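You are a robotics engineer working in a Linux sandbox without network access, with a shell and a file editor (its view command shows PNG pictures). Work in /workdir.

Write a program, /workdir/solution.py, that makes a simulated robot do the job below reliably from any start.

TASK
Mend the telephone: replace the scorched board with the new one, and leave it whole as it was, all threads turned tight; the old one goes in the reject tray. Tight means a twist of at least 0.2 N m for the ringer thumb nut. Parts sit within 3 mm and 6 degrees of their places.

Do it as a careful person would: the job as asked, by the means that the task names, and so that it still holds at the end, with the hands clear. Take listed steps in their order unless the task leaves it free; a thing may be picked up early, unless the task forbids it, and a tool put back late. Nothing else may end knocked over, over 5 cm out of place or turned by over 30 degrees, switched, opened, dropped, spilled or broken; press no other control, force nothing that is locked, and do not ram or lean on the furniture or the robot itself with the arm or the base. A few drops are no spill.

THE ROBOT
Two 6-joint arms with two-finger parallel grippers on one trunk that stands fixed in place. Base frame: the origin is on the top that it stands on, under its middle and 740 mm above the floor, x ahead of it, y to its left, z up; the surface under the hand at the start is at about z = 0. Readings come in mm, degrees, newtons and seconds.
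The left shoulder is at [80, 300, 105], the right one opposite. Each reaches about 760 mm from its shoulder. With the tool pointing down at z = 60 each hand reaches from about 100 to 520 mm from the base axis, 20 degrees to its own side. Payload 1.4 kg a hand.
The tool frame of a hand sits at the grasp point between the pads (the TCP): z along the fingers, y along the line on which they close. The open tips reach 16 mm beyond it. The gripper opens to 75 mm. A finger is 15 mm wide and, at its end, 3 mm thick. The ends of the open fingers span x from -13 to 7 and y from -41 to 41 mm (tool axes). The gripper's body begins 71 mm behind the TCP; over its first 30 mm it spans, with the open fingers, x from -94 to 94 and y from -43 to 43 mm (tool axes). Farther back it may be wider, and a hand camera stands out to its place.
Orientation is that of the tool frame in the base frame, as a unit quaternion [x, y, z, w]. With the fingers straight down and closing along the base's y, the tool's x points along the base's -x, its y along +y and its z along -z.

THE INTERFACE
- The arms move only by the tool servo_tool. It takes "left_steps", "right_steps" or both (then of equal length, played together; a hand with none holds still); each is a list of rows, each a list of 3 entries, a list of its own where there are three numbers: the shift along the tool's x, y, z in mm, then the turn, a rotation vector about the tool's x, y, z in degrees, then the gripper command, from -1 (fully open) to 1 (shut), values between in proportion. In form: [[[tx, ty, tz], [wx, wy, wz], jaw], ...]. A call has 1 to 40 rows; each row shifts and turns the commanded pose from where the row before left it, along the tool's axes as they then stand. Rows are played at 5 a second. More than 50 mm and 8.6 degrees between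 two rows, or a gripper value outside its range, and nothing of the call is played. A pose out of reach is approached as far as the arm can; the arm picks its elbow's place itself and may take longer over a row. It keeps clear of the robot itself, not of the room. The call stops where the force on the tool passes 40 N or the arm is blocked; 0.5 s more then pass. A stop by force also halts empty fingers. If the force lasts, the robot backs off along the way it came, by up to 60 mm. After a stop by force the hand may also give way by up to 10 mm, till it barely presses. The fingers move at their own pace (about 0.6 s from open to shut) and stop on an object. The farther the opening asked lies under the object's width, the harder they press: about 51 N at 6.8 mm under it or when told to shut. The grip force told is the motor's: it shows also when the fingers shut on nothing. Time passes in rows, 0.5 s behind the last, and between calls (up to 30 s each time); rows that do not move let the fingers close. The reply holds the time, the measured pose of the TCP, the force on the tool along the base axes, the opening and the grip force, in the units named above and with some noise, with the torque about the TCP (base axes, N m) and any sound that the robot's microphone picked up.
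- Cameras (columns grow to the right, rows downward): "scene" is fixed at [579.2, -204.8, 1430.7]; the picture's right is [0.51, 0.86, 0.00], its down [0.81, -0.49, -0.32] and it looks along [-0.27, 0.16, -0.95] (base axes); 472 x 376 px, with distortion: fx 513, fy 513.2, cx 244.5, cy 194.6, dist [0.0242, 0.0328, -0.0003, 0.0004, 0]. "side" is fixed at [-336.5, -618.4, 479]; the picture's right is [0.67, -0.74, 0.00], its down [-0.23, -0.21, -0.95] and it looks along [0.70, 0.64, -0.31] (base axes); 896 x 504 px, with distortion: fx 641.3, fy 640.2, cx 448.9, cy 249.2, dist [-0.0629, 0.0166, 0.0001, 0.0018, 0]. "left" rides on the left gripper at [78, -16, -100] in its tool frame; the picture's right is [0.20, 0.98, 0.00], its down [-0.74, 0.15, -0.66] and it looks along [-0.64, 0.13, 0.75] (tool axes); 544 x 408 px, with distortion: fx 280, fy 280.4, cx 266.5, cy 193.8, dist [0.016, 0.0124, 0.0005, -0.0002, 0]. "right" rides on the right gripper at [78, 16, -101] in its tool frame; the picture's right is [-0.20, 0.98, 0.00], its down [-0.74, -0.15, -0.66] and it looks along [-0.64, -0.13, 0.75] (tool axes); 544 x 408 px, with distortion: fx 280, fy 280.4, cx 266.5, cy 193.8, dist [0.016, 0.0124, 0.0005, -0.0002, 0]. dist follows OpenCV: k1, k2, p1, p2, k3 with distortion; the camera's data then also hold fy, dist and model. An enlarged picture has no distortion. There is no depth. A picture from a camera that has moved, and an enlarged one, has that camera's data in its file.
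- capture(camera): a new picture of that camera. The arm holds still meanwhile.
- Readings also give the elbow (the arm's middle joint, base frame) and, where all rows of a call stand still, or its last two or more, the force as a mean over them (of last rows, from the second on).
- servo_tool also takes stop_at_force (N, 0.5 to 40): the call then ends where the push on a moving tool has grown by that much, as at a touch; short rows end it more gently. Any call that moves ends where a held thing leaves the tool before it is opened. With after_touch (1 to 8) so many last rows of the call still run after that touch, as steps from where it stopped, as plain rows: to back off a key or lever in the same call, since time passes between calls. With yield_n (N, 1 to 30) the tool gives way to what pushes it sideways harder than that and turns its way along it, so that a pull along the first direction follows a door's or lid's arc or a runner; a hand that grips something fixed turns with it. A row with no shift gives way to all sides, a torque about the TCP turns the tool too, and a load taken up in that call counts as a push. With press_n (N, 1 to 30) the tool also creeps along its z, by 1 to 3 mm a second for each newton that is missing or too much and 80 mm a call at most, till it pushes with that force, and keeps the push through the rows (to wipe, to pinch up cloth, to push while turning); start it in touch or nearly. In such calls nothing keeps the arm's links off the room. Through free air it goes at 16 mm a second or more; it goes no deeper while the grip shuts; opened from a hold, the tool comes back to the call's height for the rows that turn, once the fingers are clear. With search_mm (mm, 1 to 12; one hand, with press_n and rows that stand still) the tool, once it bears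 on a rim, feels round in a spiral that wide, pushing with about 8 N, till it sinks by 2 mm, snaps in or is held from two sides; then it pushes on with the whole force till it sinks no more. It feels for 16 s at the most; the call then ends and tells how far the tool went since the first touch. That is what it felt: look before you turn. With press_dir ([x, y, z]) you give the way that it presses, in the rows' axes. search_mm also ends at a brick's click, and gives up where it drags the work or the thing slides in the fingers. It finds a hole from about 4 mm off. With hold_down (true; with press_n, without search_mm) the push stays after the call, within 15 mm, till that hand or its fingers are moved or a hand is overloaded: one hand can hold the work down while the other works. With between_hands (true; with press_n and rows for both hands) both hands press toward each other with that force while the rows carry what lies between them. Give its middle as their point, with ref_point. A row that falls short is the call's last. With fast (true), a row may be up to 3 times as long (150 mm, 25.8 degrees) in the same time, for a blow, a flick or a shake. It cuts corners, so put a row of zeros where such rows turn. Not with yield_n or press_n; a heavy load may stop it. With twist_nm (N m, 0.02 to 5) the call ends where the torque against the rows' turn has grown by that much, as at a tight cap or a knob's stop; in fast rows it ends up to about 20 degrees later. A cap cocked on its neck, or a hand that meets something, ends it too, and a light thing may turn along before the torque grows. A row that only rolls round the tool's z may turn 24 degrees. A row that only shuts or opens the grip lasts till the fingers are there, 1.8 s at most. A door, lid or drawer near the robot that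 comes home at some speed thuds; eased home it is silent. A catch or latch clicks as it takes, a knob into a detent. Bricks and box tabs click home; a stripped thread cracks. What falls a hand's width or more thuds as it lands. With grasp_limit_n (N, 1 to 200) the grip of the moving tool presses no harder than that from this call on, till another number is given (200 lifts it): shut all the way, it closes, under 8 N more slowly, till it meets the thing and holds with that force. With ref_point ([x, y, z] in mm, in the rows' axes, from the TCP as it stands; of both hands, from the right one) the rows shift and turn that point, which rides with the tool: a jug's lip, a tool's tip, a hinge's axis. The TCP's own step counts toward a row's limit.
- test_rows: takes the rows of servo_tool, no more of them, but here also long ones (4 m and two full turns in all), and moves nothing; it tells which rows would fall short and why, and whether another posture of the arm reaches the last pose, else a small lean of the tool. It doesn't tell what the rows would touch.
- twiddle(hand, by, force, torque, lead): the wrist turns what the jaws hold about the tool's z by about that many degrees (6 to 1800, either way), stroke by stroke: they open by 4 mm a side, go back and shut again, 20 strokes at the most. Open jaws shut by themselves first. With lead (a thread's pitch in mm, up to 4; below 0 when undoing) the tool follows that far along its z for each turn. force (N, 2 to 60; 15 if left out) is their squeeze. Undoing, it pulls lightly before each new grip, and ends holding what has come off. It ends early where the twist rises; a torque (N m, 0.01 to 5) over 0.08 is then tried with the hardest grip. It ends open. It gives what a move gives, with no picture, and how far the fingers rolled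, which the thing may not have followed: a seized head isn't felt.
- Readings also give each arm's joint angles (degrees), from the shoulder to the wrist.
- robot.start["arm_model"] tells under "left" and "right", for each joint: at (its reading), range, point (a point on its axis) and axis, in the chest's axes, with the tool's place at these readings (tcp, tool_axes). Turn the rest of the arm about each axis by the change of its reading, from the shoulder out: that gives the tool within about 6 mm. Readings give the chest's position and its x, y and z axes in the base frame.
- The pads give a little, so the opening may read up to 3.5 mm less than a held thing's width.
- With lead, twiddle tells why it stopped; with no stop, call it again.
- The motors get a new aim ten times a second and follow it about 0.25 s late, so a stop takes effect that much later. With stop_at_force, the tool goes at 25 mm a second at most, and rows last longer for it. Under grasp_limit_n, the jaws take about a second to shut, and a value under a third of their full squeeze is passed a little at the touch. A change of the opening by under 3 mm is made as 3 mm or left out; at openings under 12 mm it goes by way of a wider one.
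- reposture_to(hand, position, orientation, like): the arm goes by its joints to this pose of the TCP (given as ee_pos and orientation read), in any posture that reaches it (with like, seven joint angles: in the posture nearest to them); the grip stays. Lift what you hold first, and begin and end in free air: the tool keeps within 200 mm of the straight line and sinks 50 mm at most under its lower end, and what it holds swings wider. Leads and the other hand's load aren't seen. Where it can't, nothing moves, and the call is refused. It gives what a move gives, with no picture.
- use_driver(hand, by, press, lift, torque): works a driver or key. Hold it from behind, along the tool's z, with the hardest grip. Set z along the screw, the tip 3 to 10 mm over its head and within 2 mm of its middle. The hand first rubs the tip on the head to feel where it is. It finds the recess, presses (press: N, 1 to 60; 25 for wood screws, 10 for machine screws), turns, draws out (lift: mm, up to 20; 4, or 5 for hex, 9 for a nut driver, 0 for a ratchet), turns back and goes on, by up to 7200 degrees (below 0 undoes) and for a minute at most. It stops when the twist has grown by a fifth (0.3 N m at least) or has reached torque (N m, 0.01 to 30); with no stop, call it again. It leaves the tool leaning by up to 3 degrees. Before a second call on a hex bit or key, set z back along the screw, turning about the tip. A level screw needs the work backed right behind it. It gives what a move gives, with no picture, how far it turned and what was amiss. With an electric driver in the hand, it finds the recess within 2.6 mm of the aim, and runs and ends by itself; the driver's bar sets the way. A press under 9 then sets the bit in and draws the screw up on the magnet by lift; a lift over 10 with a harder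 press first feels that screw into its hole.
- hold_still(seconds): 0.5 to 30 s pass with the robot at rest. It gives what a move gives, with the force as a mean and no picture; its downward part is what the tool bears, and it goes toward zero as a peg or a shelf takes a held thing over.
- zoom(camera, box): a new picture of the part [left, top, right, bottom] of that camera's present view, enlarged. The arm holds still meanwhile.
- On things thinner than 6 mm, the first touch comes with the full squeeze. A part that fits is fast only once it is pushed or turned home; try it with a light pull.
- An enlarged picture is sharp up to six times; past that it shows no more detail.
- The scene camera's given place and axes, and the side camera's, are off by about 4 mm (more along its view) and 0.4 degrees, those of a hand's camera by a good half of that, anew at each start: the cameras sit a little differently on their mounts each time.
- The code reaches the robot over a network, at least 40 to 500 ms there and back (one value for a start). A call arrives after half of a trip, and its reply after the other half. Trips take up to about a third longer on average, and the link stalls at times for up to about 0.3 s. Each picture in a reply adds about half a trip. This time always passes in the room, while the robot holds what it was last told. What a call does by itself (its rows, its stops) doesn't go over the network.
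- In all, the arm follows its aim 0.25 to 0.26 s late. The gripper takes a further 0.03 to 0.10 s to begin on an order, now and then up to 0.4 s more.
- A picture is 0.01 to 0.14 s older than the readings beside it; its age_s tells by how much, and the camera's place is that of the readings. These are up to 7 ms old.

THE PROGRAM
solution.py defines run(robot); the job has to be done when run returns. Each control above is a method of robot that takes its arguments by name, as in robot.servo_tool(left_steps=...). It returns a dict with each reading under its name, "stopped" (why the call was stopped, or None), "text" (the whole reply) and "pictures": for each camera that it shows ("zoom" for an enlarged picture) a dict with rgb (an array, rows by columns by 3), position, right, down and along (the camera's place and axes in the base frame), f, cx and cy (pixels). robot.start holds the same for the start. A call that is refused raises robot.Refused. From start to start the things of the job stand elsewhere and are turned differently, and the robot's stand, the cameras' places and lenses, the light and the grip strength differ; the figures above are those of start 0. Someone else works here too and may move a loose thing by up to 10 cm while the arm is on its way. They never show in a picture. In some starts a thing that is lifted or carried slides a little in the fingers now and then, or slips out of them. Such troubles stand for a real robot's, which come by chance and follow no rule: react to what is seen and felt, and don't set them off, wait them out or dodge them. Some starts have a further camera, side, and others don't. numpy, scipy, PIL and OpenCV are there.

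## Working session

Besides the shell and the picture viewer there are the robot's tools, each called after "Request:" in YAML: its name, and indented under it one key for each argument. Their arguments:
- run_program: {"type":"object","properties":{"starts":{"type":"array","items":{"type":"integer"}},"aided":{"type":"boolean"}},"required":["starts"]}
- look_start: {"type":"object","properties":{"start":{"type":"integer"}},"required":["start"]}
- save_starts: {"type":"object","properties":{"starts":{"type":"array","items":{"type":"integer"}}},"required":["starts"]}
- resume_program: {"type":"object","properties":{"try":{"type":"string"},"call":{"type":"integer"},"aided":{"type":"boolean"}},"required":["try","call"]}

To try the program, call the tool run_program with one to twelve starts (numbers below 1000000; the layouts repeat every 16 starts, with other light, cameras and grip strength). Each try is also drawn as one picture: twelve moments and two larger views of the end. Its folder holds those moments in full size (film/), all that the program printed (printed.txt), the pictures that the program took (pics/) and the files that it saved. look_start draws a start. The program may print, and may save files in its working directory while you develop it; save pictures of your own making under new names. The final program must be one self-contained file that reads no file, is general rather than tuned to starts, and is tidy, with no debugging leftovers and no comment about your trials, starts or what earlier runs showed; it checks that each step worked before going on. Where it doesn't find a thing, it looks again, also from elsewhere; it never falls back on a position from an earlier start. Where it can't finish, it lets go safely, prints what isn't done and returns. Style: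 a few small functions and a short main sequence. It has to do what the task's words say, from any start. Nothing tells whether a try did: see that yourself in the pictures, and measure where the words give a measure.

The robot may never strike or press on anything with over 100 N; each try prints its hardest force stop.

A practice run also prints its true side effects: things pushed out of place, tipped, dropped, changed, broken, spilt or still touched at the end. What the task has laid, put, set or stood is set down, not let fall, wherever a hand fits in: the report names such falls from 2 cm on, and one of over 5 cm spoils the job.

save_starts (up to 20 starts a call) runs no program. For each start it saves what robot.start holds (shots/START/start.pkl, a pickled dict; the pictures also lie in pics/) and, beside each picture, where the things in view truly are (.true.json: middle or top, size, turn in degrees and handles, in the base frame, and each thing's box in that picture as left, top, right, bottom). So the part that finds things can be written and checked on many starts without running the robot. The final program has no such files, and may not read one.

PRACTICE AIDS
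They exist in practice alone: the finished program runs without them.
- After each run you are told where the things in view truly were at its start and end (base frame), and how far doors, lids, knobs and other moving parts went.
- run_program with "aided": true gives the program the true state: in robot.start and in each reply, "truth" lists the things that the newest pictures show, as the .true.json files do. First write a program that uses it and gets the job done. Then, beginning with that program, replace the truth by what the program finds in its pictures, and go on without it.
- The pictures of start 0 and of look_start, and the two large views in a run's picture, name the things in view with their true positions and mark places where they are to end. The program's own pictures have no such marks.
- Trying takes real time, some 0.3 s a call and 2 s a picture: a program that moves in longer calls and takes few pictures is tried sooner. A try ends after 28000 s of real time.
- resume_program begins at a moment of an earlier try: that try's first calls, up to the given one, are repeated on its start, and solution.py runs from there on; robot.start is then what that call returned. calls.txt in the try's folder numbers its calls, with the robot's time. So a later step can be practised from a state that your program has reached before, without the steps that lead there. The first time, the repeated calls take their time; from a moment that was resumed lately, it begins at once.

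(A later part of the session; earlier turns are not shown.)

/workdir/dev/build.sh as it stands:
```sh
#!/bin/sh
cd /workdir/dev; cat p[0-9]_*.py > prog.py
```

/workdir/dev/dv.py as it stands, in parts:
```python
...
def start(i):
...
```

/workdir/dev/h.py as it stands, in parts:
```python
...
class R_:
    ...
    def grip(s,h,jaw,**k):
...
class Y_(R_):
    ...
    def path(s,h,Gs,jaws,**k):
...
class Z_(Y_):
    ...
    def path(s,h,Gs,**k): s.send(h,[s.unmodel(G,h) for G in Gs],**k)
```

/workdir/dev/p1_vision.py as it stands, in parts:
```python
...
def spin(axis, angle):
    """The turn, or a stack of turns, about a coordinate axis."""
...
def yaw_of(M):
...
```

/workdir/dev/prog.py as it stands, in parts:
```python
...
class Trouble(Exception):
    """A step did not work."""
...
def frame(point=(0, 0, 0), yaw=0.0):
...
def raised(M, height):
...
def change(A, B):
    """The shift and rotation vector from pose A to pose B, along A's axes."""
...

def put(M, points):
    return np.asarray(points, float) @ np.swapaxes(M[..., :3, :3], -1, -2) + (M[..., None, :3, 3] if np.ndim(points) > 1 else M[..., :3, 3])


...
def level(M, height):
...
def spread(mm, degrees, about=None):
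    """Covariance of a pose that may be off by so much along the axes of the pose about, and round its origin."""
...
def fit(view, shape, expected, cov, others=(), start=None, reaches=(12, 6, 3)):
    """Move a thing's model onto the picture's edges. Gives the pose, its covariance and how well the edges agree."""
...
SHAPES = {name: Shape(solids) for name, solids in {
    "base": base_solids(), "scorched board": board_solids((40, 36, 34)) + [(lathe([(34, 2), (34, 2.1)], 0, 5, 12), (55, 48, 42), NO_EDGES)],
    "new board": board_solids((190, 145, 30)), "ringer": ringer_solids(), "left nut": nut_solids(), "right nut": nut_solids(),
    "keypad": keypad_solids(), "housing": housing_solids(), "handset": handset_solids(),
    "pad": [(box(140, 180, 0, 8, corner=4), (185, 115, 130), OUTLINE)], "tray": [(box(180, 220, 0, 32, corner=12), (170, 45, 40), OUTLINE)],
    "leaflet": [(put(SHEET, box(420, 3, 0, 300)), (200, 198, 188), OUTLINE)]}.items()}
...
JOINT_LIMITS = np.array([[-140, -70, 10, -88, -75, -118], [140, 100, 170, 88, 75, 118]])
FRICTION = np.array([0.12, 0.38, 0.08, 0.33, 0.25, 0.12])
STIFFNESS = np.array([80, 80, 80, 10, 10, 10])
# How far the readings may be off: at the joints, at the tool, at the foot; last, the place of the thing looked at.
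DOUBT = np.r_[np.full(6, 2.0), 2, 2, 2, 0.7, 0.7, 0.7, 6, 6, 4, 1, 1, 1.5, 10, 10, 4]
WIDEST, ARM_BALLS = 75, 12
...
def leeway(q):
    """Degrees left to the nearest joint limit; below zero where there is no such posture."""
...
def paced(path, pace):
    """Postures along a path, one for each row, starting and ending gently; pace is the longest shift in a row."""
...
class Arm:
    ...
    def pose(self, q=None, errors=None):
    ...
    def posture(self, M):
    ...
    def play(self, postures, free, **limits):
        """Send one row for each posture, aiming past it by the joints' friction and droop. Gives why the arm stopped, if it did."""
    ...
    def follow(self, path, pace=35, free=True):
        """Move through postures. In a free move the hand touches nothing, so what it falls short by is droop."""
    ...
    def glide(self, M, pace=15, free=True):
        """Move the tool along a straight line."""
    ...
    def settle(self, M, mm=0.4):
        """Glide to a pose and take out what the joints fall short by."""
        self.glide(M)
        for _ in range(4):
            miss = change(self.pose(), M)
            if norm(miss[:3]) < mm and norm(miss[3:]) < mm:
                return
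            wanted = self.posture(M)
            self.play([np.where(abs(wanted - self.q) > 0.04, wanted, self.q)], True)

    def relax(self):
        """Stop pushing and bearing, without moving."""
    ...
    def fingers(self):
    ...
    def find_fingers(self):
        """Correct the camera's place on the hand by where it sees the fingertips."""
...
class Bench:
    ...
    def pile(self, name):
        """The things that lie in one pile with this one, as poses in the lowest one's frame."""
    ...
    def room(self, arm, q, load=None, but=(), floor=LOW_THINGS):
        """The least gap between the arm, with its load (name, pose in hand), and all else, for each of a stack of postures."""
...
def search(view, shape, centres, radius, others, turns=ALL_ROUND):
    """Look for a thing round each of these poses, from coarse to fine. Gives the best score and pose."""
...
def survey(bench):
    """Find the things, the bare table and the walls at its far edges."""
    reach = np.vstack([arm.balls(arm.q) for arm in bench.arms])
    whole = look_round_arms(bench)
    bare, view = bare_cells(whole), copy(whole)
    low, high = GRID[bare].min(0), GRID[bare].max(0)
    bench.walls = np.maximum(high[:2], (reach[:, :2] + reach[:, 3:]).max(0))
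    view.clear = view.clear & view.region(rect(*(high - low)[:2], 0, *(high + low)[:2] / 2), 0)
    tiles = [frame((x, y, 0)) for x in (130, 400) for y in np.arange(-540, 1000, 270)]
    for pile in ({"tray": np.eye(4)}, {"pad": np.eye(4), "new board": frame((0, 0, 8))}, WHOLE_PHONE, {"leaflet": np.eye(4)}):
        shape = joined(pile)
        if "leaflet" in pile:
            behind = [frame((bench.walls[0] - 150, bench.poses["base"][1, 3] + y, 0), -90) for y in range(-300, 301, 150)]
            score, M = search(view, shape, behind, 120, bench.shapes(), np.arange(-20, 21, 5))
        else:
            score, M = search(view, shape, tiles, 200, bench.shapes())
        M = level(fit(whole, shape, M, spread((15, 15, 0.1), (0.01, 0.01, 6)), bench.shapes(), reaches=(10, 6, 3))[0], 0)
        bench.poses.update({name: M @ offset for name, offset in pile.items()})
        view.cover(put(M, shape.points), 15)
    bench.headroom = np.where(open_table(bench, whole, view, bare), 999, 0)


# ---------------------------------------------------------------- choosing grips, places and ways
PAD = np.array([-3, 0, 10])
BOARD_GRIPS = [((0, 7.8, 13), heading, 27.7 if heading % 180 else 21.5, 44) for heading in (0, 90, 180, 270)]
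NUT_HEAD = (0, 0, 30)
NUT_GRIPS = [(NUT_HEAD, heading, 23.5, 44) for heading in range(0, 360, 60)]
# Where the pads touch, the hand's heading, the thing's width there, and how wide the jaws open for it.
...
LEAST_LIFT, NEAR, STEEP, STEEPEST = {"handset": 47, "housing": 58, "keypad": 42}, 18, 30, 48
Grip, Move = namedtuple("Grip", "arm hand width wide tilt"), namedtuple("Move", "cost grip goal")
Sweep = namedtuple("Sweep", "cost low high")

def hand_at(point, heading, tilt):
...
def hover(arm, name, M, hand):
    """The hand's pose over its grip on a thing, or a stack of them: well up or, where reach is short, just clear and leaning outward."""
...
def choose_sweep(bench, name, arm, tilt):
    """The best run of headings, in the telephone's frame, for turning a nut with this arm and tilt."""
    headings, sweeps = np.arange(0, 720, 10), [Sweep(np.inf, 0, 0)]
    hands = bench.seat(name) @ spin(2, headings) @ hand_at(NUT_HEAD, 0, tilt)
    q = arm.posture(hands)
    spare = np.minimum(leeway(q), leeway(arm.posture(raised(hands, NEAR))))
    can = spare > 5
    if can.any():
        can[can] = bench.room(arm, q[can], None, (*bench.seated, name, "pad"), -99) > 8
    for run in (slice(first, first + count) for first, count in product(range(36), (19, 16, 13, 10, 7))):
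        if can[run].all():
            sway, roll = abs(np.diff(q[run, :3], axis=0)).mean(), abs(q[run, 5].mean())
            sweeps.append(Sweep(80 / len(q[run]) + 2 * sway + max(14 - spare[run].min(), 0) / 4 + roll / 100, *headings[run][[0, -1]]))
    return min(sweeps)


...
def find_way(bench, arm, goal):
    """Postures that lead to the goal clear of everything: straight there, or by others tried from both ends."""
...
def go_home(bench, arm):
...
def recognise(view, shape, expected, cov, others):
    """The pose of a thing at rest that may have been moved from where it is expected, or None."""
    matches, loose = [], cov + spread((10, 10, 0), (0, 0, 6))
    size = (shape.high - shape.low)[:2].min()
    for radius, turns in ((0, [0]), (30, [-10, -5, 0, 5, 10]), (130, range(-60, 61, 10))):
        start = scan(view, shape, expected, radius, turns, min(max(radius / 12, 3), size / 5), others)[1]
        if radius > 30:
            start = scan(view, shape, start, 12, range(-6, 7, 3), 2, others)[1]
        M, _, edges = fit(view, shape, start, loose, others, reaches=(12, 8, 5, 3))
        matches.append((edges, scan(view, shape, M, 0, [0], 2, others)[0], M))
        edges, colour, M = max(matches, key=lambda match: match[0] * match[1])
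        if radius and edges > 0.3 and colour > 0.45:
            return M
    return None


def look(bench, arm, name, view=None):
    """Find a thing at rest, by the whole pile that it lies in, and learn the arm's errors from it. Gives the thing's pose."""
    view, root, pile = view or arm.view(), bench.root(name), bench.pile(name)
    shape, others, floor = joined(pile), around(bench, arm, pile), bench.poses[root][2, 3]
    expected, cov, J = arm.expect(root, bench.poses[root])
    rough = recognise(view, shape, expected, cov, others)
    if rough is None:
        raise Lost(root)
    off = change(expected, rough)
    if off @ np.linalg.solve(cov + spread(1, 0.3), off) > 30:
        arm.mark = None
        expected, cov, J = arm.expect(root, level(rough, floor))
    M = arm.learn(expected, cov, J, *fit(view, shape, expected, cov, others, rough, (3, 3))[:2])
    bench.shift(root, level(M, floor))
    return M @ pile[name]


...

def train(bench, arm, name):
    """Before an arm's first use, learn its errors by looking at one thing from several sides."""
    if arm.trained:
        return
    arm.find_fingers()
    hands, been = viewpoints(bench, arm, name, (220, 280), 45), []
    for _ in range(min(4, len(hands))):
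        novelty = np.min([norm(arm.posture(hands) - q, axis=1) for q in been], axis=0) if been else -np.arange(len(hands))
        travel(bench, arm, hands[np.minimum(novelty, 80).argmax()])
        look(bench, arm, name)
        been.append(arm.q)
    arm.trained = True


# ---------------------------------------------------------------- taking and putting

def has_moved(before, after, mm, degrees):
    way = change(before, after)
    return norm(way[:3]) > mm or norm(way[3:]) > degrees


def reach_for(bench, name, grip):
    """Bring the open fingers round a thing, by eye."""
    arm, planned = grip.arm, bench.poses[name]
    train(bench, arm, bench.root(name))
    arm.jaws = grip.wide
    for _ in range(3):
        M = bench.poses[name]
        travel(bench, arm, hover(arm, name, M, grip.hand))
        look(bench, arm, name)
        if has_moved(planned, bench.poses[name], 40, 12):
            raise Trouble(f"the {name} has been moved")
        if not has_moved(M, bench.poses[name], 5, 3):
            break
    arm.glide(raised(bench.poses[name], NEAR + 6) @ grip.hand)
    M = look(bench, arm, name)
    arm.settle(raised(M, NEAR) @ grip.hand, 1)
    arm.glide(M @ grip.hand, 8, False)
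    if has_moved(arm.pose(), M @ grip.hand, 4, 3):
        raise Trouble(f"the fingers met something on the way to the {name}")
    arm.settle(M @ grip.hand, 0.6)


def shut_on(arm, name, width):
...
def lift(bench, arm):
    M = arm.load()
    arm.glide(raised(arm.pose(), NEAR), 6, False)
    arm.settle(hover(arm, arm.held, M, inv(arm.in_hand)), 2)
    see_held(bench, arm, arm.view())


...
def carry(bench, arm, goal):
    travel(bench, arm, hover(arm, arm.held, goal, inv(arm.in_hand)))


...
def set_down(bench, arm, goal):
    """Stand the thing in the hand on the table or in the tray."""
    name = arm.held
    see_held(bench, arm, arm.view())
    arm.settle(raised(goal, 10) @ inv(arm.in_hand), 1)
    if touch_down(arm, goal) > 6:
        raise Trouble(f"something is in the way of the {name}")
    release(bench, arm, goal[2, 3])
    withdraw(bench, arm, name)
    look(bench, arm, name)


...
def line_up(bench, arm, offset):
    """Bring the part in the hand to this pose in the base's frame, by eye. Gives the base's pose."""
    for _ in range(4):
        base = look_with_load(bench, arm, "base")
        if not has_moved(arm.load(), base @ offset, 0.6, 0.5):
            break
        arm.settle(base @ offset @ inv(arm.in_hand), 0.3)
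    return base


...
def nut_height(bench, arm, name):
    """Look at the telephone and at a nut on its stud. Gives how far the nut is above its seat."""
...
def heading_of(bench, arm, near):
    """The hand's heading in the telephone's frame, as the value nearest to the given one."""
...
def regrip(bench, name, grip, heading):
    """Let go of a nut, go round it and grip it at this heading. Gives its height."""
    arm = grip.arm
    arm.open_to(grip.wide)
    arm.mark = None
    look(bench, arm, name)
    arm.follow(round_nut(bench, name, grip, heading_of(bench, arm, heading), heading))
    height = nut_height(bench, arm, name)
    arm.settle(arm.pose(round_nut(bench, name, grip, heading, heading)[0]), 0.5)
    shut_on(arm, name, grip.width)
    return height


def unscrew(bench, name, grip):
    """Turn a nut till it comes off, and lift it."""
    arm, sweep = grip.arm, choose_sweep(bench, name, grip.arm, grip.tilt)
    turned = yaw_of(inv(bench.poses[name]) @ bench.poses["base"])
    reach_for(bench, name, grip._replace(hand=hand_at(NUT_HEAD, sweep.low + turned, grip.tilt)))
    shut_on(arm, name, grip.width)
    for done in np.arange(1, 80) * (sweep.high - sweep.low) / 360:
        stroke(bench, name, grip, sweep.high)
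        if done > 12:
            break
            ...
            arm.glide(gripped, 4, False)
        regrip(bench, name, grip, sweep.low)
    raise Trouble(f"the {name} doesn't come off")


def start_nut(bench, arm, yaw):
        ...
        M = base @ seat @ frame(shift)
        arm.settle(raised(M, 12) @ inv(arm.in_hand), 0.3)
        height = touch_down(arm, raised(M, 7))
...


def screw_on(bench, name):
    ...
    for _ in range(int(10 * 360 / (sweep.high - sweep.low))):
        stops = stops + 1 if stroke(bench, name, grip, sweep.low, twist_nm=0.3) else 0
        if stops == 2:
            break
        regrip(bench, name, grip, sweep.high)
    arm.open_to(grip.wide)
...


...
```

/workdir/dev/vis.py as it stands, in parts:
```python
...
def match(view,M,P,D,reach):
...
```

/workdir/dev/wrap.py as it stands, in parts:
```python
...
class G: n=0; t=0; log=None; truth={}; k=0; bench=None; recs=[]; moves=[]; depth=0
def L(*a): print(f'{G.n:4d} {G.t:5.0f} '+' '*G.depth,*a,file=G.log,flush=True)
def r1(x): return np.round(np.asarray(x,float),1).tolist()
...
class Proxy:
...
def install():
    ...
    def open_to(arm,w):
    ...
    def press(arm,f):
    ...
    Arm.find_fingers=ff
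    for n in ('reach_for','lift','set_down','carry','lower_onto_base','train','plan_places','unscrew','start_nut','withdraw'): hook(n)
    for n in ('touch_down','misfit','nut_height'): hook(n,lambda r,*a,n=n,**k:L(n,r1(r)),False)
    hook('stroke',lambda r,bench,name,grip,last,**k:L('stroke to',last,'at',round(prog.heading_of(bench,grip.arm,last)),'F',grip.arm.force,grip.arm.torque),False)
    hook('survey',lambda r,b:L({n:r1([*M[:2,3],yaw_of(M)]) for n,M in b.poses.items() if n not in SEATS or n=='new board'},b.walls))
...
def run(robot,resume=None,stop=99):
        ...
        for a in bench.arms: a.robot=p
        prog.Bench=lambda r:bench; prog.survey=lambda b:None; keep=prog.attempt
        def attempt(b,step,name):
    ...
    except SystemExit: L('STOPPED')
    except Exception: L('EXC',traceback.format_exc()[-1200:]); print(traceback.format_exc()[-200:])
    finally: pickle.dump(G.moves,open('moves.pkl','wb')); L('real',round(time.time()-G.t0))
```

```bash
cd /workdir/dev && cat > ed.py <<'E'
"""tiny editing helpers"""
import glob,re
def _find(t):
    fs=[f for f in sorted(glob.glob('/workdir/dev/p[0-9]_*.py')) if t in open(f).read()]
    assert len(fs)==1 and open(fs[0]).read().count(t)==1,(t,fs)
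    return fs[0]
def rep(a,b):
    f=_find(a); s=open(f).read(); open(f,'w').write(s.replace(a,b))
def redef(new,name=None):
    """replace a function or method (by name of the first def in new, or name)"""
    new=new.strip('\n'); ind=re.match(r' *',new).group() if new else ''
    name=name or re.search(r'def (\w+)',new).group(1)
    if name.startswith('.'): ind,name='    ',name[1:]
    head='\n'+ind+f'def {name}('; f=_find(head); s=open(f).read(); a=s.index(head)+1
    m=re.search(r'\n\n+(?= {0,%d}\S)'%len(ind),s[a:]); b=a+m.start() if m else len(s.rstrip('\n'))
    if not new: b=a+m.end() if m else len(s)
    open(f,'w').write(s[:a]+new+s[b:])
E
python3 - <<'E'
from ed import *
rep("FRICTION = np.array([0.12, 0.38, 0.08, 0.33, 0.25, 0.12])","FRICTION = np.array([0.1, 0.25, 0.1, 0.13, 0.14, 0.1])")
rep("6, 6, 4, 1, 1, 1.5, 10, 10, 4]","10, 10, 4, 1, 1, 1.5, 0, 0, 0]")
redef('''
    def settle(self, M, mm):
        """Glide to a pose and take out what the joints fall short by."""
        self.glide(M)
        wanted = self.posture(M)
        for _ in range(6):
            if not has_moved(self.pose(), M, mm, 0.3 + mm / 2):
                return
            self.play([np.where(abs(wanted - self.q) > 0.05, wanted, self.q)], True)
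''')
redef('''
    def watch(self, name, M, doubt=(10, 10, 4)):
        """Take a thing at rest as the mark by which to learn; doubt is how far it may be shifted and turned from this pose."""
        self.mark, self.errors[18:] = (name, M), 0
        self.doubt[18:], self.doubt[:, 18:] = 0, 0
        self.doubt[18:, 18:] = np.diag(np.square(doubt))

    def expect(self):
        """Where the mark should appear, the covariance of that, and how it depends on the errors."""
        def thing(e):
            return self.mark[1] @ frame((e[18], e[19], 0), e[20])

        def seen(e):
            return inv(self.pose(errors=e)) @ thing(e)

        self.doubt += np.diag((DOUBT / 100) ** 2)
        here = seen(self.errors)
        J = np.transpose([change(here, seen(self.errors + step)) for step in np.eye(21) * 0.01]) / 0.01
        return thing(self.errors), J @ self.doubt @ J.T + spread(0.4, 0.15, inv(here)) + spread(0.2, 0.15), J
''','.expect')
redef('','has_moved')
rep('''def put(M, points):''','''def has_moved(before, after, mm, degrees):
    way = change(before, after)
    return norm(way[:3]) > mm or norm(way[3:]) > degrees


def put(M, points):''')
rep('''    expected, cov, J = arm.expect(root, bench.poses[root])
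''','''    if not arm.mark or arm.mark[0] != root:
        arm.watch(root, bench.poses[root])
    expected, cov, J = arm.expect()
''')
rep('''        arm.mark = None
        expected, cov, J = arm.expect(root, level(rough, floor))
''','''        arm.watch(root, level(rough, floor))
        expected, cov, J = arm.expect()
''')
rep("edges > 0.3 and colour > 0.45","edges > 0.3 and colour > 0.25")
redef('''
def viewpoints(bench, arm, point, near, far):
    """Postures, well clear of everything, in which the hand's camera has this point in view beyond the fingers."""
    q = bench.chance.uniform((-40, -35, 40, 30, -25, -100), (40, 50, 140, 84, 25, 100), (40000, 6))
    q[:, 0] += np.degrees(np.arctan2(*(point - arm.foot[:3, 3])[1::-1]))
    hands = arm.pose(q)
    x, y, depth = put(inv(hands @ arm.mount), point).T
    q = q[(abs(x) < 0.45 * depth) & (abs(y + 0.32 * depth) < 0.2 * depth) & (depth > near) & (depth < far) & (hands[:, 2, 2] < -0.75) & (leeway(q) > 3)]
    q = q[:400]
    return q[bench.room(arm, q) > 40] if len(q) else q
''')
redef('''
def travel(bench, arm, goal):
    """Bring an arm to a posture, the other one having made room."""
    go_home(bench, bench.arms[arm is bench.arms[0]])
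    if leeway(goal) < 0:
        raise Trouble("the place is out of reach")
    arm.follow(find_way(bench, arm, goal), 25 if arm.held else 35)
''')
redef('''
def train(bench, arm, name):
    """Before an arm's first use, learn its errors by looking at one thing from several sides."""
    if arm.trained:
        return
    arm.find_fingers()
    arm.watch(name, bench.poses[name], (3, 3, 1.2))
    postures, been = viewpoints(bench, arm, put(bench.poses[name], (0, 0, 20)), 200, 330), []
    for _ in range(min(3, len(postures))):
        novelty = np.min([norm(postures - q, axis=1) for q in been], axis=0, initial=80) if been else 0
        travel(bench, arm, postures[(novelty - norm(postures - arm.q, axis=1) / 10).argmax()])
        look(bench, arm, name)
        been.append(arm.q)
    arm.trained = True
''')
rep("travel(bench, arm, hover(arm, name, M, grip.hand))","travel(bench, arm, arm.posture(hover(arm, name, M, grip.hand)))")
rep("travel(bench, arm, hover(arm, arm.held, goal, inv(arm.in_hand)))","travel(bench, arm, arm.posture(hover(arm, arm.held, goal, inv(arm.in_hand))))")
rep('''    arm.settle(raised(M, NEAR) @ grip.hand, 1)
    arm.glide(M @ grip.hand, 8, False)
    if has_moved(arm.pose(), M @ grip.hand, 4, 3):
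        raise Trouble(f"the fingers met something on the way to the {name}")
    arm.settle(M @ grip.hand, 0.6)
''','''    if has_moved(arm.pose(), raised(M, NEAR + 6) @ grip.hand, 2.5, 2):
        arm.settle(raised(M, NEAR + 4) @ grip.hand, 1.5)
    arm.glide(M @ grip.hand, 8)
    if has_moved(arm.pose(), M @ grip.hand, 5, 3):
        arm.relax()
        raise Trouble(f"the fingers met something on the way to the {name}")
    arm.settle(M @ grip.hand, 1)
''')
rep('''        self.glide(M)
        wanted = self.posture(M)
''','''        if has_moved(self.pose(self.goal), M, 3, 2):
            self.glide(M)
        wanted = self.posture(M)
''')
rep('''            self.play([np.where(abs(wanted - self.q) > 0.05, wanted, self.q)], True)''','''            self.play([np.where(abs(wanted - self.q) > 0.05, wanted, self.goal)], True)''')
rep("arm.settle(raised(goal, 10) @ inv(arm.in_hand), 1)","arm.settle(raised(goal, 10) @ inv(arm.in_hand), 2.5)")
rep("arm.settle(hover(arm, arm.held, M, inv(arm.in_hand)), 2)","arm.settle(hover(arm, arm.held, M, inv(arm.in_hand)), 3)")
rep("base @ offset, 0.6, 0.5)","base @ offset, 0.9, 0.7)")
rep("arm.settle(base @ offset @ inv(arm.in_hand), 0.3)","arm.settle(base @ offset @ inv(arm.in_hand), 0.6)")
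rep("arm.settle(raised(M, 12) @ inv(arm.in_hand), 0.3)","arm.settle(raised(M, 12) @ inv(arm.in_hand), 0.6)")
rep("heading, heading)[0]), 0.5)","heading, heading)[0]), 1.2)")
rep('''        bench.poses.update({name: M @ offset for name, offset in pile.items()})
''','''        bench.poses.update({name: M @ offset for name, offset in pile.items()})
        if "new board" in pile:
            M = fit(whole, SHAPES["new board"], bench.poses["new board"], spread((5, 5, 0.1), (0.01, 0.01, 4)), reaches=(4, 3))[0]
            bench.poses["new board"] = level(M, 8)
''')
E
sh build.sh; cat > /workdir/solution.py <<'E'
import sys; sys.path.insert(0,'/workdir/dev')
import wrap
def run(robot): wrap.run(robot, stop=8)
E
sed -i 's/traceback.format_exc()\[-1200:\]/"".join(l for l in traceback.format_exc().splitlines(True) if "prog.py" in l or not l.startswith(" "))[-700:]/; s/; print(traceback.format_exc()\[-200:\])//' wrap.py
```

```text
(no output)
```

Request:
run_program:
  starts: [0,3]
  aided: true

```text
start 0: the program ran to its end; ended at 188 s after 103 calls; force stops 0; side effects: tel thumb nut is still touched; picture: runs/022_start0/film.png
truly, at the start (base frame, mm): telephone base middle [270.0, 72.0, 16.0], turned -91.0 degrees; new board middle [262.0, 423.0, 20.0], turned -88.0 degrees; telephone keypad middle [220.0, 73.0, 41.0], turned -91.0 degrees; telephone handset middle [322.0, 71.0, 95.0], turned -91.0 degrees; telephone housing middle [270.0, 72.0, 62.0], turned -91.0 degrees; reject tray top [345.0, -250.0, 4.0], turned -90.0 degrees; reject tray middle [345.0, -250.0, 16.0], turned -90.0 degrees; leaflet middle [576.0, 180.0, 133.0], turned -87.0 degrees; antistatic pad middle [262.0, 422.0, 4.0], turned -91.0 degrees; closure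 cover middle [365.0, -505.0, 22.0], turned 0.0 degrees; cover thumb nut middle [359.0, -640.0, 8.0], turned 90.0 degrees; tray thumb nut middle [485.0, -640.0, 8.0], turned 90.0 degrees; cover thumb nut middle [297.0, -640.0, 8.0], turned 90.0 degrees; cover thumb nut middle [235.0, -640.0, 8.0], turned 90.0 degrees
truly, at the end (base frame, mm): telephone base middle [270.0, 72.0, 16.0], turned -91.0 degrees; new board middle [262.0, 423.0, 20.0], turned -88.0 degrees; bell ringer middle [332.0, 71.0, 31.0], turned -91.0 degrees; telephone keypad middle [156.0, -102.0, 21.0], turned -39.0 degrees; telephone handset middle [474.0, 513.0, 24.0], turned -26.0 degrees; ringer thumb nut middle [334.0, 123.0, 40.0], turned -91.0 degrees; ringer thumb nut middle [331.0, 19.0, 40.0], turned -91.0 degrees; telephone housing middle [344.0, 261.0, 50.0], turned -78.0 degrees; scorched board middle [275.0, 72.0, 30.0], turned -91.0 degrees; reject tray top [345.0, -250.0, 4.0], turned -90.0 degrees; leaflet middle [576.0, 180.0, 133.0], turned -87.0 degrees; reject tray middle [345.0, -250.0, 16.0], turned -90.0 degrees; antistatic pad middle [262.0, 422.0, 4.0], turned -91.0 degrees; closure cover middle [365.0, -505.0, 22.0], turned 0.0 degrees; cover thumb nut middle [235.0, -640.0, 8.0], turned 90.0 degrees; cover thumb nut middle [297.0, -640.0, 8.0], turned 90.0 degrees

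start 3: the program ran to its end; ended at 254 s after 117 calls; force stops 0; side effects: tel thumb nut is still touched; picture: runs/022_start3/film.png
truly, at the start (base frame, mm): telephone base middle [278.0, 29.0, 16.0], turned -73.0 degrees; new board middle [365.0, 269.0, 20.0], turned -95.0 degrees; telephone keypad middle [231.0, 15.0, 41.0], turned -73.0 degrees; telephone handset middle [328.0, 44.0, 95.0], turned -73.0 degrees; telephone housing middle [278.0, 29.0, 62.0], turned -73.0 degrees; reject tray top [345.0, -450.0, 4.0], turned -90.0 degrees; antistatic pad middle [365.0, 269.0, 4.0], turned -98.0 degrees; reject tray middle [345.0, -450.0, 16.0], turned -90.0 degrees; leaflet middle [556.0, -81.0, 133.0], turned -90.0 degrees; closure cover middle [365.0, -705.0, 22.0], turned 0.0 degrees
truly, at the end (base frame, mm): telephone base middle [279.0, 29.0, 16.0], turned -73.0 degrees; new board middle [365.0, 269.0, 20.0], turned -95.0 degrees; bell ringer middle [338.0, 47.0, 32.0], turned -73.0 degrees; telephone keypad middle [129.0, -487.0, 21.0], turned -165.0 degrees; telephone handset middle [213.0, 238.0, 24.0], turned -73.0 degrees; ringer thumb nut middle [324.0, 97.0, 41.0], turned -74.0 degrees; ringer thumb nut middle [354.0, -3.0, 40.0], turned -73.0 degrees; telephone housing middle [282.0, -235.0, 50.0], turned -93.0 degrees; scorched board middle [283.0, 30.0, 30.0], turned -73.0 degrees; reject tray top [345.0, -450.0, 4.0], turned -90.0 degrees; antistatic pad middle [365.0, 269.0, 4.0], turned -98.0 degrees; leaflet middle [556.0, -81.0, 133.0], turned -90.0 degrees; reject tray middle [345.0, -450.0, 16.0], turned -90.0 degrees
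```

```bash
cd /workdir/runs && cut -c1-170 022_start0/log.txt | head -120; tail -8 022_start3/log.txt
```

```text
   0     0  survey
   9    20  {'tray': [348.3, -261.1, -89.8], 'pad': [263.4, 409.4, -88.7], 'new board': [263.6, 409.5, -88.1], 'base': [271.9, 60.9, -90.8], 'leaflet': [587.8, 172.5, -87
   9    20  ==== STEP 0 bring_near new board real 15
   9    20  plan_places new board
   9    20  ==== STEP 1 put_aside handset real 27
   9    20  reach_for handset left tilt18
   9    20   train base
  10    20    fingers left [0.65] [-1.0, -1.0, 0.1, 0.0, -0.0, -0.0]
  12    38    look base [0.1  0.49 0.48] [0.21 0.63] moved [-0.3, -0.7, -1.0, 0.0, 0.0, -1.0] arm [-0.1, -17.5, 0.6] T[10.8, 1.4, -1.0, -0.9] 0
  14    42    look base [0.54 0.53 0.54] [0.86 0.86] moved [-0.6, 1.0, 0.1, -0.1, -0.0, 0.1] arm [2.7, 1.6, 1.6] T[10.2, 2.4, 0.1, -0.7] 0
  16    47    look base [0.39 0.59 0.59] [0.67 0.79] moved [0.2, 0.5, -0.1, -0.0, 0.0, 0.1] arm [10.5, 0.9, 4.6] T[10.4, 3.0, -0.1, -0.6] 0
  18    52   look base [0.5  0.51 0.49] [0.62 0.62] moved [0.1, -0.2, 0.1, -0.0, -0.0, -0.2] arm [-0.7, 0.7, 0.5] T[10.5, 2.8, 0.1, -0.8] 0
  20    54   look base [0.5 0.5 0.5] [0.54 0.54] moved [0.2, 0.0, 0.1, -0.1, 0.0, 0.1] arm [0.2, -0.1, -0.0] T[10.7, 2.8, 0.1, -0.7] 0
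  21    56   settle 1 [0.4, -0.3, 0.7, -0.1, 0.2, 0.4]
  22    58   settle 0 [-0.6, -0.4, -0.2, 0.1, -0.2, 0.1]
  23    60  jaws 0 -> 33.6 [0.4, 0.5, -0.2]
  24    60  look base [0.48 0.1  0.48] [0.59 0.55] moved [0.6, 0.3, 0.0, 0.0, 0.0, -0.1] arm [0.1, -0.0, 0.0] T[11.3, 3.1, 0.0, -0.8] 0
  24    60  lift
  27    65   settle 2 [1.2, -0.3, 0.4, 0.1, 0.3, -0.3]
  28    65   held handset [0.48] slid [-0.5, -0.0, 0.2, 0.4, 0.8, -0.0] o 33.6 T[11.8, 3.0, 0.4, -0.5] 0
  28    65  carry
  29    72  set_down
  30    72   held handset [0.43] slid [0.1, 0.2, 0.3, 0.1, -0.4, -0.4] o 33.6 T[11.3, -6.3, 5.8, -1.1] 1
  31    74   settle 1 [-0.2, 1.4, -1.9, 0.0, -0.1, 0.0]
  32    77   touch_down 4.1
  34    79   jaws 52 -> 51.5 [-0.1, -0.2, 0.0]
  34    79   withdraw handset
  37    83   look handset [0.44 0.45 0.45] [0.84 0.84] moved [0.6, -0.8, 0.1, -0.0, 0.0, 0.4] arm [2.3, 0.1, 2.9] T[13.8, -6.7, 0.1, -0.6] 0
  37    83  ==== STEP 2 put_aside housing real 70
  37    83  reach_for housing left tilt24
  37    83   train base
  39    88   look base [0.44 0.45 0.45] [0.64 0.64] moved [0.2, -1.2, -0.1, 0.0, 0.0, -0.1] arm [0.0, 0.1, -0.1] T[11.5, 2.0, -0.1, -1.0] 0
  41    90   look base [0.46 0.12 0.46] [0.56 0.49] moved [0.3, 0.2, 0.2, 0.0, -0.0, -0.1] arm [0.2, -0.2, 0.1] T[11.7, 2.1, 0.2, -1.1] 0
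  42    93   settle 0 [-0.6, 0.0, 0.7, -0.1, -0.1, 0.3]
  43    94  jaws 0 -> 21.6 [-0.3, 0.1, 0.3]
  44    94  look base [0.4 0.4 0.4] [0.48 0.48] moved [-0.0, 0.3, 0.2, 0.1, 0.1, 0.1] arm [0.1, -0.0, 0.1] T[11.7, 2.4, 0.2, -1.0] 0
  44    94  lift
  45    96     !  ['heard: pop']
  47    99   settle 2 [0.0, -0.2, 0.2, 0.1, 0.2, 0.3]
  48    99   held housing [0.4] slid [0.1, 0.0, 0.2, 0.2, 0.0, -0.1] o 21.6 T[11.2, 2.5, 0.8, -1.3] 0
  48    99  carry
  49   103  set_down
  50   103   held housing [0.39] slid [-0.2, 0.1, 0.1, 0.0, 0.1, -0.0] o 21.6 T[10.6, 2.3, 0.7, -0.6] 0
  51   105   settle 1 [-0.6, 1.4, -1.7, -0.5, -0.4, 0.2]
  52   108   touch_down 0.4
  54   110   jaws 32 -> 31.7 [0.5, -0.4, 1.0]
  54   110   withdraw housing
  57   114   look housing [0.43 0.43 0.43] [0.66 0.66] moved [-1.4, -0.4, 0.1, -0.1, -0.0, 0.1] arm [-0.1, 0.1, 0.1] T[11.9, 2.3, 0.1, -0.8] 0
  57   114  ==== STEP 3 put_aside keypad real 96
  57   114  reach_for keypad right tilt6
  57   114   train base
  58   114    fingers right [0.68] [0.7, -0.2, -2.7, -0.0, 0.0, 0.0]
  61   121    look base [0.18 0.46 0.46] [0.35 0.83] moved [-0.8, -0.2, -0.5, -0.0, -0.0, -0.1] arm [6.9, -14.5, -2.2] T[10.9, 2.2, -0.5, -1.0] 0
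  63   126    look base [0.48 0.47 0.48] [0.85 0.85] moved [0.3, 0.2, -0.0, -0.1, 0.0, 0.0] arm [0.4, -0.3, 1.3] T[11.2, 2.5, -0.0, -1.0] 0
  65   129    look base [0.56 0.55 0.55] [0.78 0.78] moved [0.0, -0.0, -0.0, -0.0, -0.0, -0.0] arm [-1.6, -1.1, -2.5] T[11.2, 2.5, -0.0, -1.1] 0
  67   136   look base [0.54 0.54 0.54] [0.82 0.82] moved [0.0, 0.3, -0.1, -0.0, 0.1, 0.1] arm [2.5, 3.2, 1.2] T[11.2, 2.7, -0.1, -1.0] 0
  69   138   look base [0.54 0.54 0.54] [0.83 0.83] moved [0.2, -0.0, -0.0, -0.0, 0.0, 0.0] arm [0.4, 0.5, -0.0] T[11.4, 2.7, -0.0, -1.0] 0
  72   142   settle 3 [-0.5, -0.9, 1.0, 0.0, 0.1, -0.1]
  79   148   settle 6 [-0.9, -0.0, -0.3, 0.1, 0.1, 0.2]
  80   150  jaws 0 -> 55.4 [0.1, 0.2, -0.1]
  81   150  look base [0.53 0.53 0.53] [0.81 0.81] moved [0.0, -0.5, 0.1, 0.0, -0.1, -0.1] arm [-0.1, -0.0, 0.0] T[11.4, 2.2, 0.1, -1.0] 0
  81   150  lift
  84   155   settle 2 [0.4, 0.2, -1.4, 0.0, 0.0, 0.0]
  85   155   held keypad [0.57] slid [-0.4, -0.1, 0.4, 0.1, -0.5, 0.0] o 55.4 T[9.4, 1.0, 0.6, -1.0] 0
  85   155  carry
  86   159  set_down
  87   159   held keypad [0.58] slid [0.0, -0.0, 0.0, 0.2, 0.1, -0.0] o 55.4 T[5.3, -7.9, 1.0, -1.2] 1
  88   162   settle 1 [0.5, 0.7, -0.9, -0.2, 0.1, -0.3]
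  89   164   touch_down 0.1
  91   166   jaws 72 -> 72.3 [-0.1, -0.2, 0.0]
  91   166   withdraw keypad
  94   170   look keypad [0.57 0.57 0.58] [0.76 0.76] moved [1.2, 2.0, 0.0, -0.1, 0.0, -0.1] arm [0.2, 0.2, 0.1] T[5.4, -7.7, 0.0, -0.4] 0
  94   170  ==== STEP 4 put_aside left nut real 140
  94   170  unscrew left nut left tilt12
  94   170   reach_for left nut left tilt12
  94   170    train base
  97   180    look base [0.45 0.45 0.45] [0.82 0.82] moved [-0.3, 0.1, 0.0, -0.2, 0.0, -0.0] arm [-0.0, -0.1, -0.1] T[11.2, 2.3, 0.0, -1.0] 0
  99   182    look base [0.45 0.45 0.45] [0.82 0.82] moved [0.5, -0.0, -0.1, -0.1, 0.0, 0.1] arm [0.0, 0.0, -0.1] T[11.7, 2.3, -0.1, -1.0] 0
 100   184    settle 1 [0.2, -0.4, 0.5, 0.2, -0.3, 0.0]
 102   187    settle 1 [0.0, 0.7, 0.7, -0.0, 0.1, 0.1]
 103   188   jaws 0 -> 23.8 [0.3, -0.6, 1.2]
 103   188  EXC Traceback (most recent call last):
  File "/workdir/dev/prog.py", line 1390, in run
  File "/workdir/dev/prog.py", line 1383, in attempt
  File "/workdir/dev/prog.py", line 1356, in put_aside
  File "/workdir/dev/prog.py", line 1297, in unscrew
  File "/workdir/dev/prog.py", line 1270, in stroke
prog.Trouble: the way round the nut is out of reach

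 103   188  real 152
  File "/workdir/dev/prog.py", line 1390, in run
  File "/workdir/dev/prog.py", line 1383, in attempt
  File "/workdir/dev/prog.py", line 1356, in put_aside
  File "/workdir/dev/prog.py", line 1297, in unscrew
  File "/workdir/dev/prog.py", line 1270, in stroke
prog.Trouble: the way round the nut is out of reach

 117   254  real 210
```

```bash
cd /workdir/dev && python3 - <<'E'
from ed import *
rep('''Sweep = namedtuple("Sweep", "cost low high")''','''Sweep = namedtuple("Sweep", "cost low high arm tilt")''')
rep("[Sweep(np.inf, 0, 0)]","[Sweep(np.inf, 0, 0, arm, tilt)]")
rep("+ roll / 100, *headings[run][[0, -1]]))","+ roll / 100, *headings[run][[0, -1]], arm, tilt))")
rep('''NUT_HEAD = (0, 0, 30)
NUT_GRIPS = [(NUT_HEAD, heading, 23.5, 44)''','''NUT_HEAD, NUT_WIDTH, NUT_WIDE = (0, 0, 30), 23.5, 44
NUT_GRIPS = [(NUT_HEAD, heading, NUT_WIDTH, NUT_WIDE)''')
redef('''
def round_nut(bench, name, sweep, last):
    """The postures that take the hand round a nut to this heading in the telephone's frame."""
    middle = (sweep.low + sweep.high) / 2
    now = (yaw_of(inv(bench.poses[name]) @ sweep.arm.pose()) - middle) % 360 - 180 + middle
    path = sweep.arm.posture(bench.poses[name] @ spin(2, np.linspace(now, last, 20)) @ hand_at(NUT_HEAD, 0, sweep.tilt))
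    if leeway(path).min() < 0:
        raise Trouble(f"the way round the {name} is out of reach")
    return path
''')
redef('','heading_of')
redef('''
def stroke(bench, name, sweep, last, **limits):
    """Turn the gripped nut, pressing on it so that the telephone stays put. Gives why the stroke ended early, if it did."""
    arm, path = sweep.arm, round_nut(bench, name, sweep, last)
    arm.press(10)
    stopped = arm.play(paced(np.vstack([arm.goal, path]), 35), False, **limits)
    arm.relax()
    return stopped
''')
redef('''
def regrip(bench, name, sweep, heading):
    """Let go of a nut, go round it and grip it at this heading."""
    arm = sweep.arm
    arm.open_to(NUT_WIDE)
    arm.mark = None
    look(bench, arm, name)
    arm.follow(round_nut(bench, name, sweep, heading))
    nut_height(bench, arm, name)
    arm.settle(bench.poses[name] @ hand_at(NUT_HEAD, heading, sweep.tilt), 1.3)
    shut_on(arm, name, NUT_WIDTH)
''')
rep('''    turned = yaw_of(inv(bench.poses[name]) @ bench.poses["base"])
''','')
rep("sweep.low + turned","sweep.low")
rep("stroke(bench, name, grip, sweep.high)","stroke(bench, name, sweep, sweep.high)")
rep("regrip(bench, name, grip, sweep.low)","regrip(bench, name, sweep, sweep.low)")
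rep("stroke(bench, name, grip, sweep.low,","stroke(bench, name, sweep, sweep.low,")
rep("regrip(bench, name, grip, sweep.high)","regrip(bench, name, sweep, sweep.high)")
s=open('wrap.py').read()
s=s.replace("lambda r,bench,name,grip,last,**k:L('stroke to',last,'at',round(prog.heading_of(bench,grip.arm,last)),'F',grip.arm.force,grip.arm.torque)","lambda r,bench,name,sw,last,**k:L('stroke to',last,'at',round(yaw_of(inv(bench.poses['base'])@sw.arm.pose())+180),'F',*G.moves[-2][4:6],'off',r1(put(inv(bench.poses[name])@sw.arm.pose(),PAD)))")
s=s.replace("'lower_onto_base','train',","'lower_onto_base',")
open('wrap.py','w').write(s)
E
sh build.sh; cat > res.sh <<'E'
#!/bin/sh
# res.sh run step stop
cat > /workdir/solution.py <<F
import sys; sys.path.insert(0,'/workdir/dev')
import wrap
def run(robot): wrap.run(robot, ${1:+'/workdir/runs/$1/state$2.pkl',} stop=${3:-99})
F
cd /workdir/dev; sh build.sh
[ -n "$1" ] && grep "STEP $2 " /workdir/runs/$1/log.txt
true
E
sed -i "s|\${1:+'/workdir/runs/\$1/state\$2.pkl',}|\${1:+\"\$R\"}|; s|^cat > /workdir|R=\"'/workdir/runs/\$1/state\$2.pkl',\"\ncat > /workdir|" res.sh; sh res.sh 022_start0 4 8; cat /workdir/solution.py; sed -n 90,96p ../runs/022_start0/calls.txt | cut -c1-100
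```

```text
  94   170  ==== STEP 4 put_aside left nut real 140
import sys; sys.path.insert(0,'/workdir/dev')
import wrap
def run(robot): wrap.run(robot, '/workdir/runs/022_start0/state4.pkl', stop=8)
90 165.0 s servo_tool
91 165.9 s servo_tool
92 167.9 s servo_tool
93 170.1 s servo_tool
94 170.2 s capture
95 174.5 s servo_tool
96 179.7 s servo_tool
```

Request:
resume_program:
  try: "runs/022_start0"
  call: 94
  aided: true

```text
start 0: the program ran to its end; ended at 170 s after 0 calls; force stops 0; side effects: none; picture: runs/023_start0/film.png
truly, at the start (base frame, mm): telephone base middle [270.0, 72.0, 16.0], turned -91.0 degrees; new board middle [262.0, 423.0, 20.0], turned -88.0 degrees; telephone keypad middle [220.0, 73.0, 41.0], turned -91.0 degrees; telephone handset middle [322.0, 71.0, 95.0], turned -91.0 degrees; telephone housing middle [270.0, 72.0, 62.0], turned -91.0 degrees; reject tray top [345.0, -250.0, 4.0], turned -90.0 degrees; reject tray middle [345.0, -250.0, 16.0], turned -90.0 degrees; leaflet middle [576.0, 180.0, 133.0], turned -87.0 degrees; antistatic pad middle [262.0, 422.0, 4.0], turned -91.0 degrees; closure cover middle [365.0, -505.0, 22.0], turned 0.0 degrees; cover thumb nut middle [359.0, -640.0, 8.0], turned 90.0 degrees; tray thumb nut middle [485.0, -640.0, 8.0], turned 90.0 degrees; cover thumb nut middle [297.0, -640.0, 8.0], turned 90.0 degrees; cover thumb nut middle [235.0, -640.0, 8.0], turned 90.0 degrees
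truly, at the end (base frame, mm): telephone base middle [270.0, 72.0, 16.0], turned -91.0 degrees; new board middle [262.0, 423.0, 20.0], turned -88.0 degrees; bell ringer middle [332.0, 71.0, 31.0], turned -91.0 degrees; telephone keypad middle [156.0, -102.0, 21.0], turned -39.0 degrees; telephone handset middle [474.0, 513.0, 24.0], turned -26.0 degrees; ringer thumb nut middle [334.0, 123.0, 40.0], turned -91.0 degrees; ringer thumb nut middle [331.0, 19.0, 40.0], turned -91.0 degrees; telephone housing middle [344.0, 261.0, 50.0], turned -78.0 degrees; scorched board middle [275.0, 72.0, 30.0], turned -91.0 degrees; reject tray top [345.0, -250.0, 4.0], turned -90.0 degrees; reject tray middle [345.0, -250.0, 16.0], turned -90.0 degrees; antistatic pad middle [262.0, 422.0, 4.0], turned -91.0 degrees; leaflet middle [576.0, 180.0, 133.0], turned -87.0 degrees
```

```bash
cd /workdir/runs && d=$(ls -d 023*); cut -c1-150 $d/log.txt | head -60; echo ...; tail -22 $d/log.txt | cut -c1-150
```

```text
  94     0  EXC Traceback (most recent call last):
  File "/workdir/dev/prog.py", line 1384, in run
_pickle.PicklingError: Can't pickle <class 'prog.Bench'>: it's not the same object as prog.Bench

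  94     0  real 0
...
  94     0  EXC Traceback (most recent call last):
  File "/workdir/dev/prog.py", line 1384, in run
_pickle.PicklingError: Can't pickle <class 'prog.Bench'>: it's not the same object as prog.Bench

  94     0  real 0
```

```bash
cd /workdir/dev && python3 - <<'E'
s=open('wrap.py').read()
s=s.replace("prog.Bench=lambda r:bench; prog.survey=lambda b:None;","prog.Bench=lambda r:bench; prog.survey=lambda b:setattr(prog,'Bench',Bench);")
open('wrap.py','w').write(s)
E
```

```text
(no output)
```

Request:
resume_program:
  try: "runs/022_start0"
  call: 94
  aided: true

```text
start 0: the program ran to its end; ended at 768 s after 293 calls; force stops 0; side effects: tel ringer is still touched; picture: runs/024_start0/film.png
truly, at the start (base frame, mm): telephone base middle [270.0, 72.0, 16.0], turned -91.0 degrees; new board middle [262.0, 423.0, 20.0], turned -88.0 degrees; telephone keypad middle [220.0, 73.0, 41.0], turned -91.0 degrees; telephone handset middle [322.0, 71.0, 95.0], turned -91.0 degrees; telephone housing middle [270.0, 72.0, 62.0], turned -91.0 degrees; reject tray top [345.0, -250.0, 4.0], turned -90.0 degrees; reject tray middle [345.0, -250.0, 16.0], turned -90.0 degrees; leaflet middle [576.0, 180.0, 133.0], turned -87.0 degrees; antistatic pad middle [262.0, 422.0, 4.0], turned -91.0 degrees; closure cover middle [365.0, -505.0, 22.0], turned 0.0 degrees; cover thumb nut middle [359.0, -640.0, 8.0], turned 90.0 degrees; tray thumb nut middle [485.0, -640.0, 8.0], turned 90.0 degrees; cover thumb nut middle [297.0, -640.0, 8.0], turned 90.0 degrees; cover thumb nut middle [235.0, -640.0, 8.0], turned 90.0 degrees
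truly, at the end (base frame, mm): telephone base middle [269.0, 72.0, 16.0], turned -91.0 degrees; new board middle [262.0, 423.0, 20.0], turned -88.0 degrees; bell ringer middle [42.0, 152.0, 61.0], turned 6.0 degrees; telephone keypad middle [156.0, -102.0, 21.0], turned -39.0 degrees; telephone handset middle [474.0, 513.0, 24.0], turned -26.0 degrees; ringer thumb nut middle [-1.0, 482.0, 18.0], turned -154.0 degrees; ringer thumb nut middle [111.0, 463.0, 18.0], turned 20.0 degrees; telephone housing middle [344.0, 261.0, 50.0], turned -78.0 degrees; scorched board middle [274.0, 72.0, 30.0], turned -91.0 degrees; reject tray top [345.0, -250.0, 4.0], turned -90.0 degrees; reject tray middle [345.0, -250.0, 16.0], turned -90.0 degrees; closure cover middle [365.0, -505.0, 22.0], turned 0.0 degrees; antistatic pad middle [262.0, 422.0, 4.0], turned -91.0 degrees; cover thumb nut middle [235.0, -640.0, 8.0], turned 90.0 degrees; cover thumb nut middle [297.0, -640.0, 8.0], turned 90.0 degrees; cover thumb nut middle [359.0, -640.0, 8.0], turned 90.0 degrees
```

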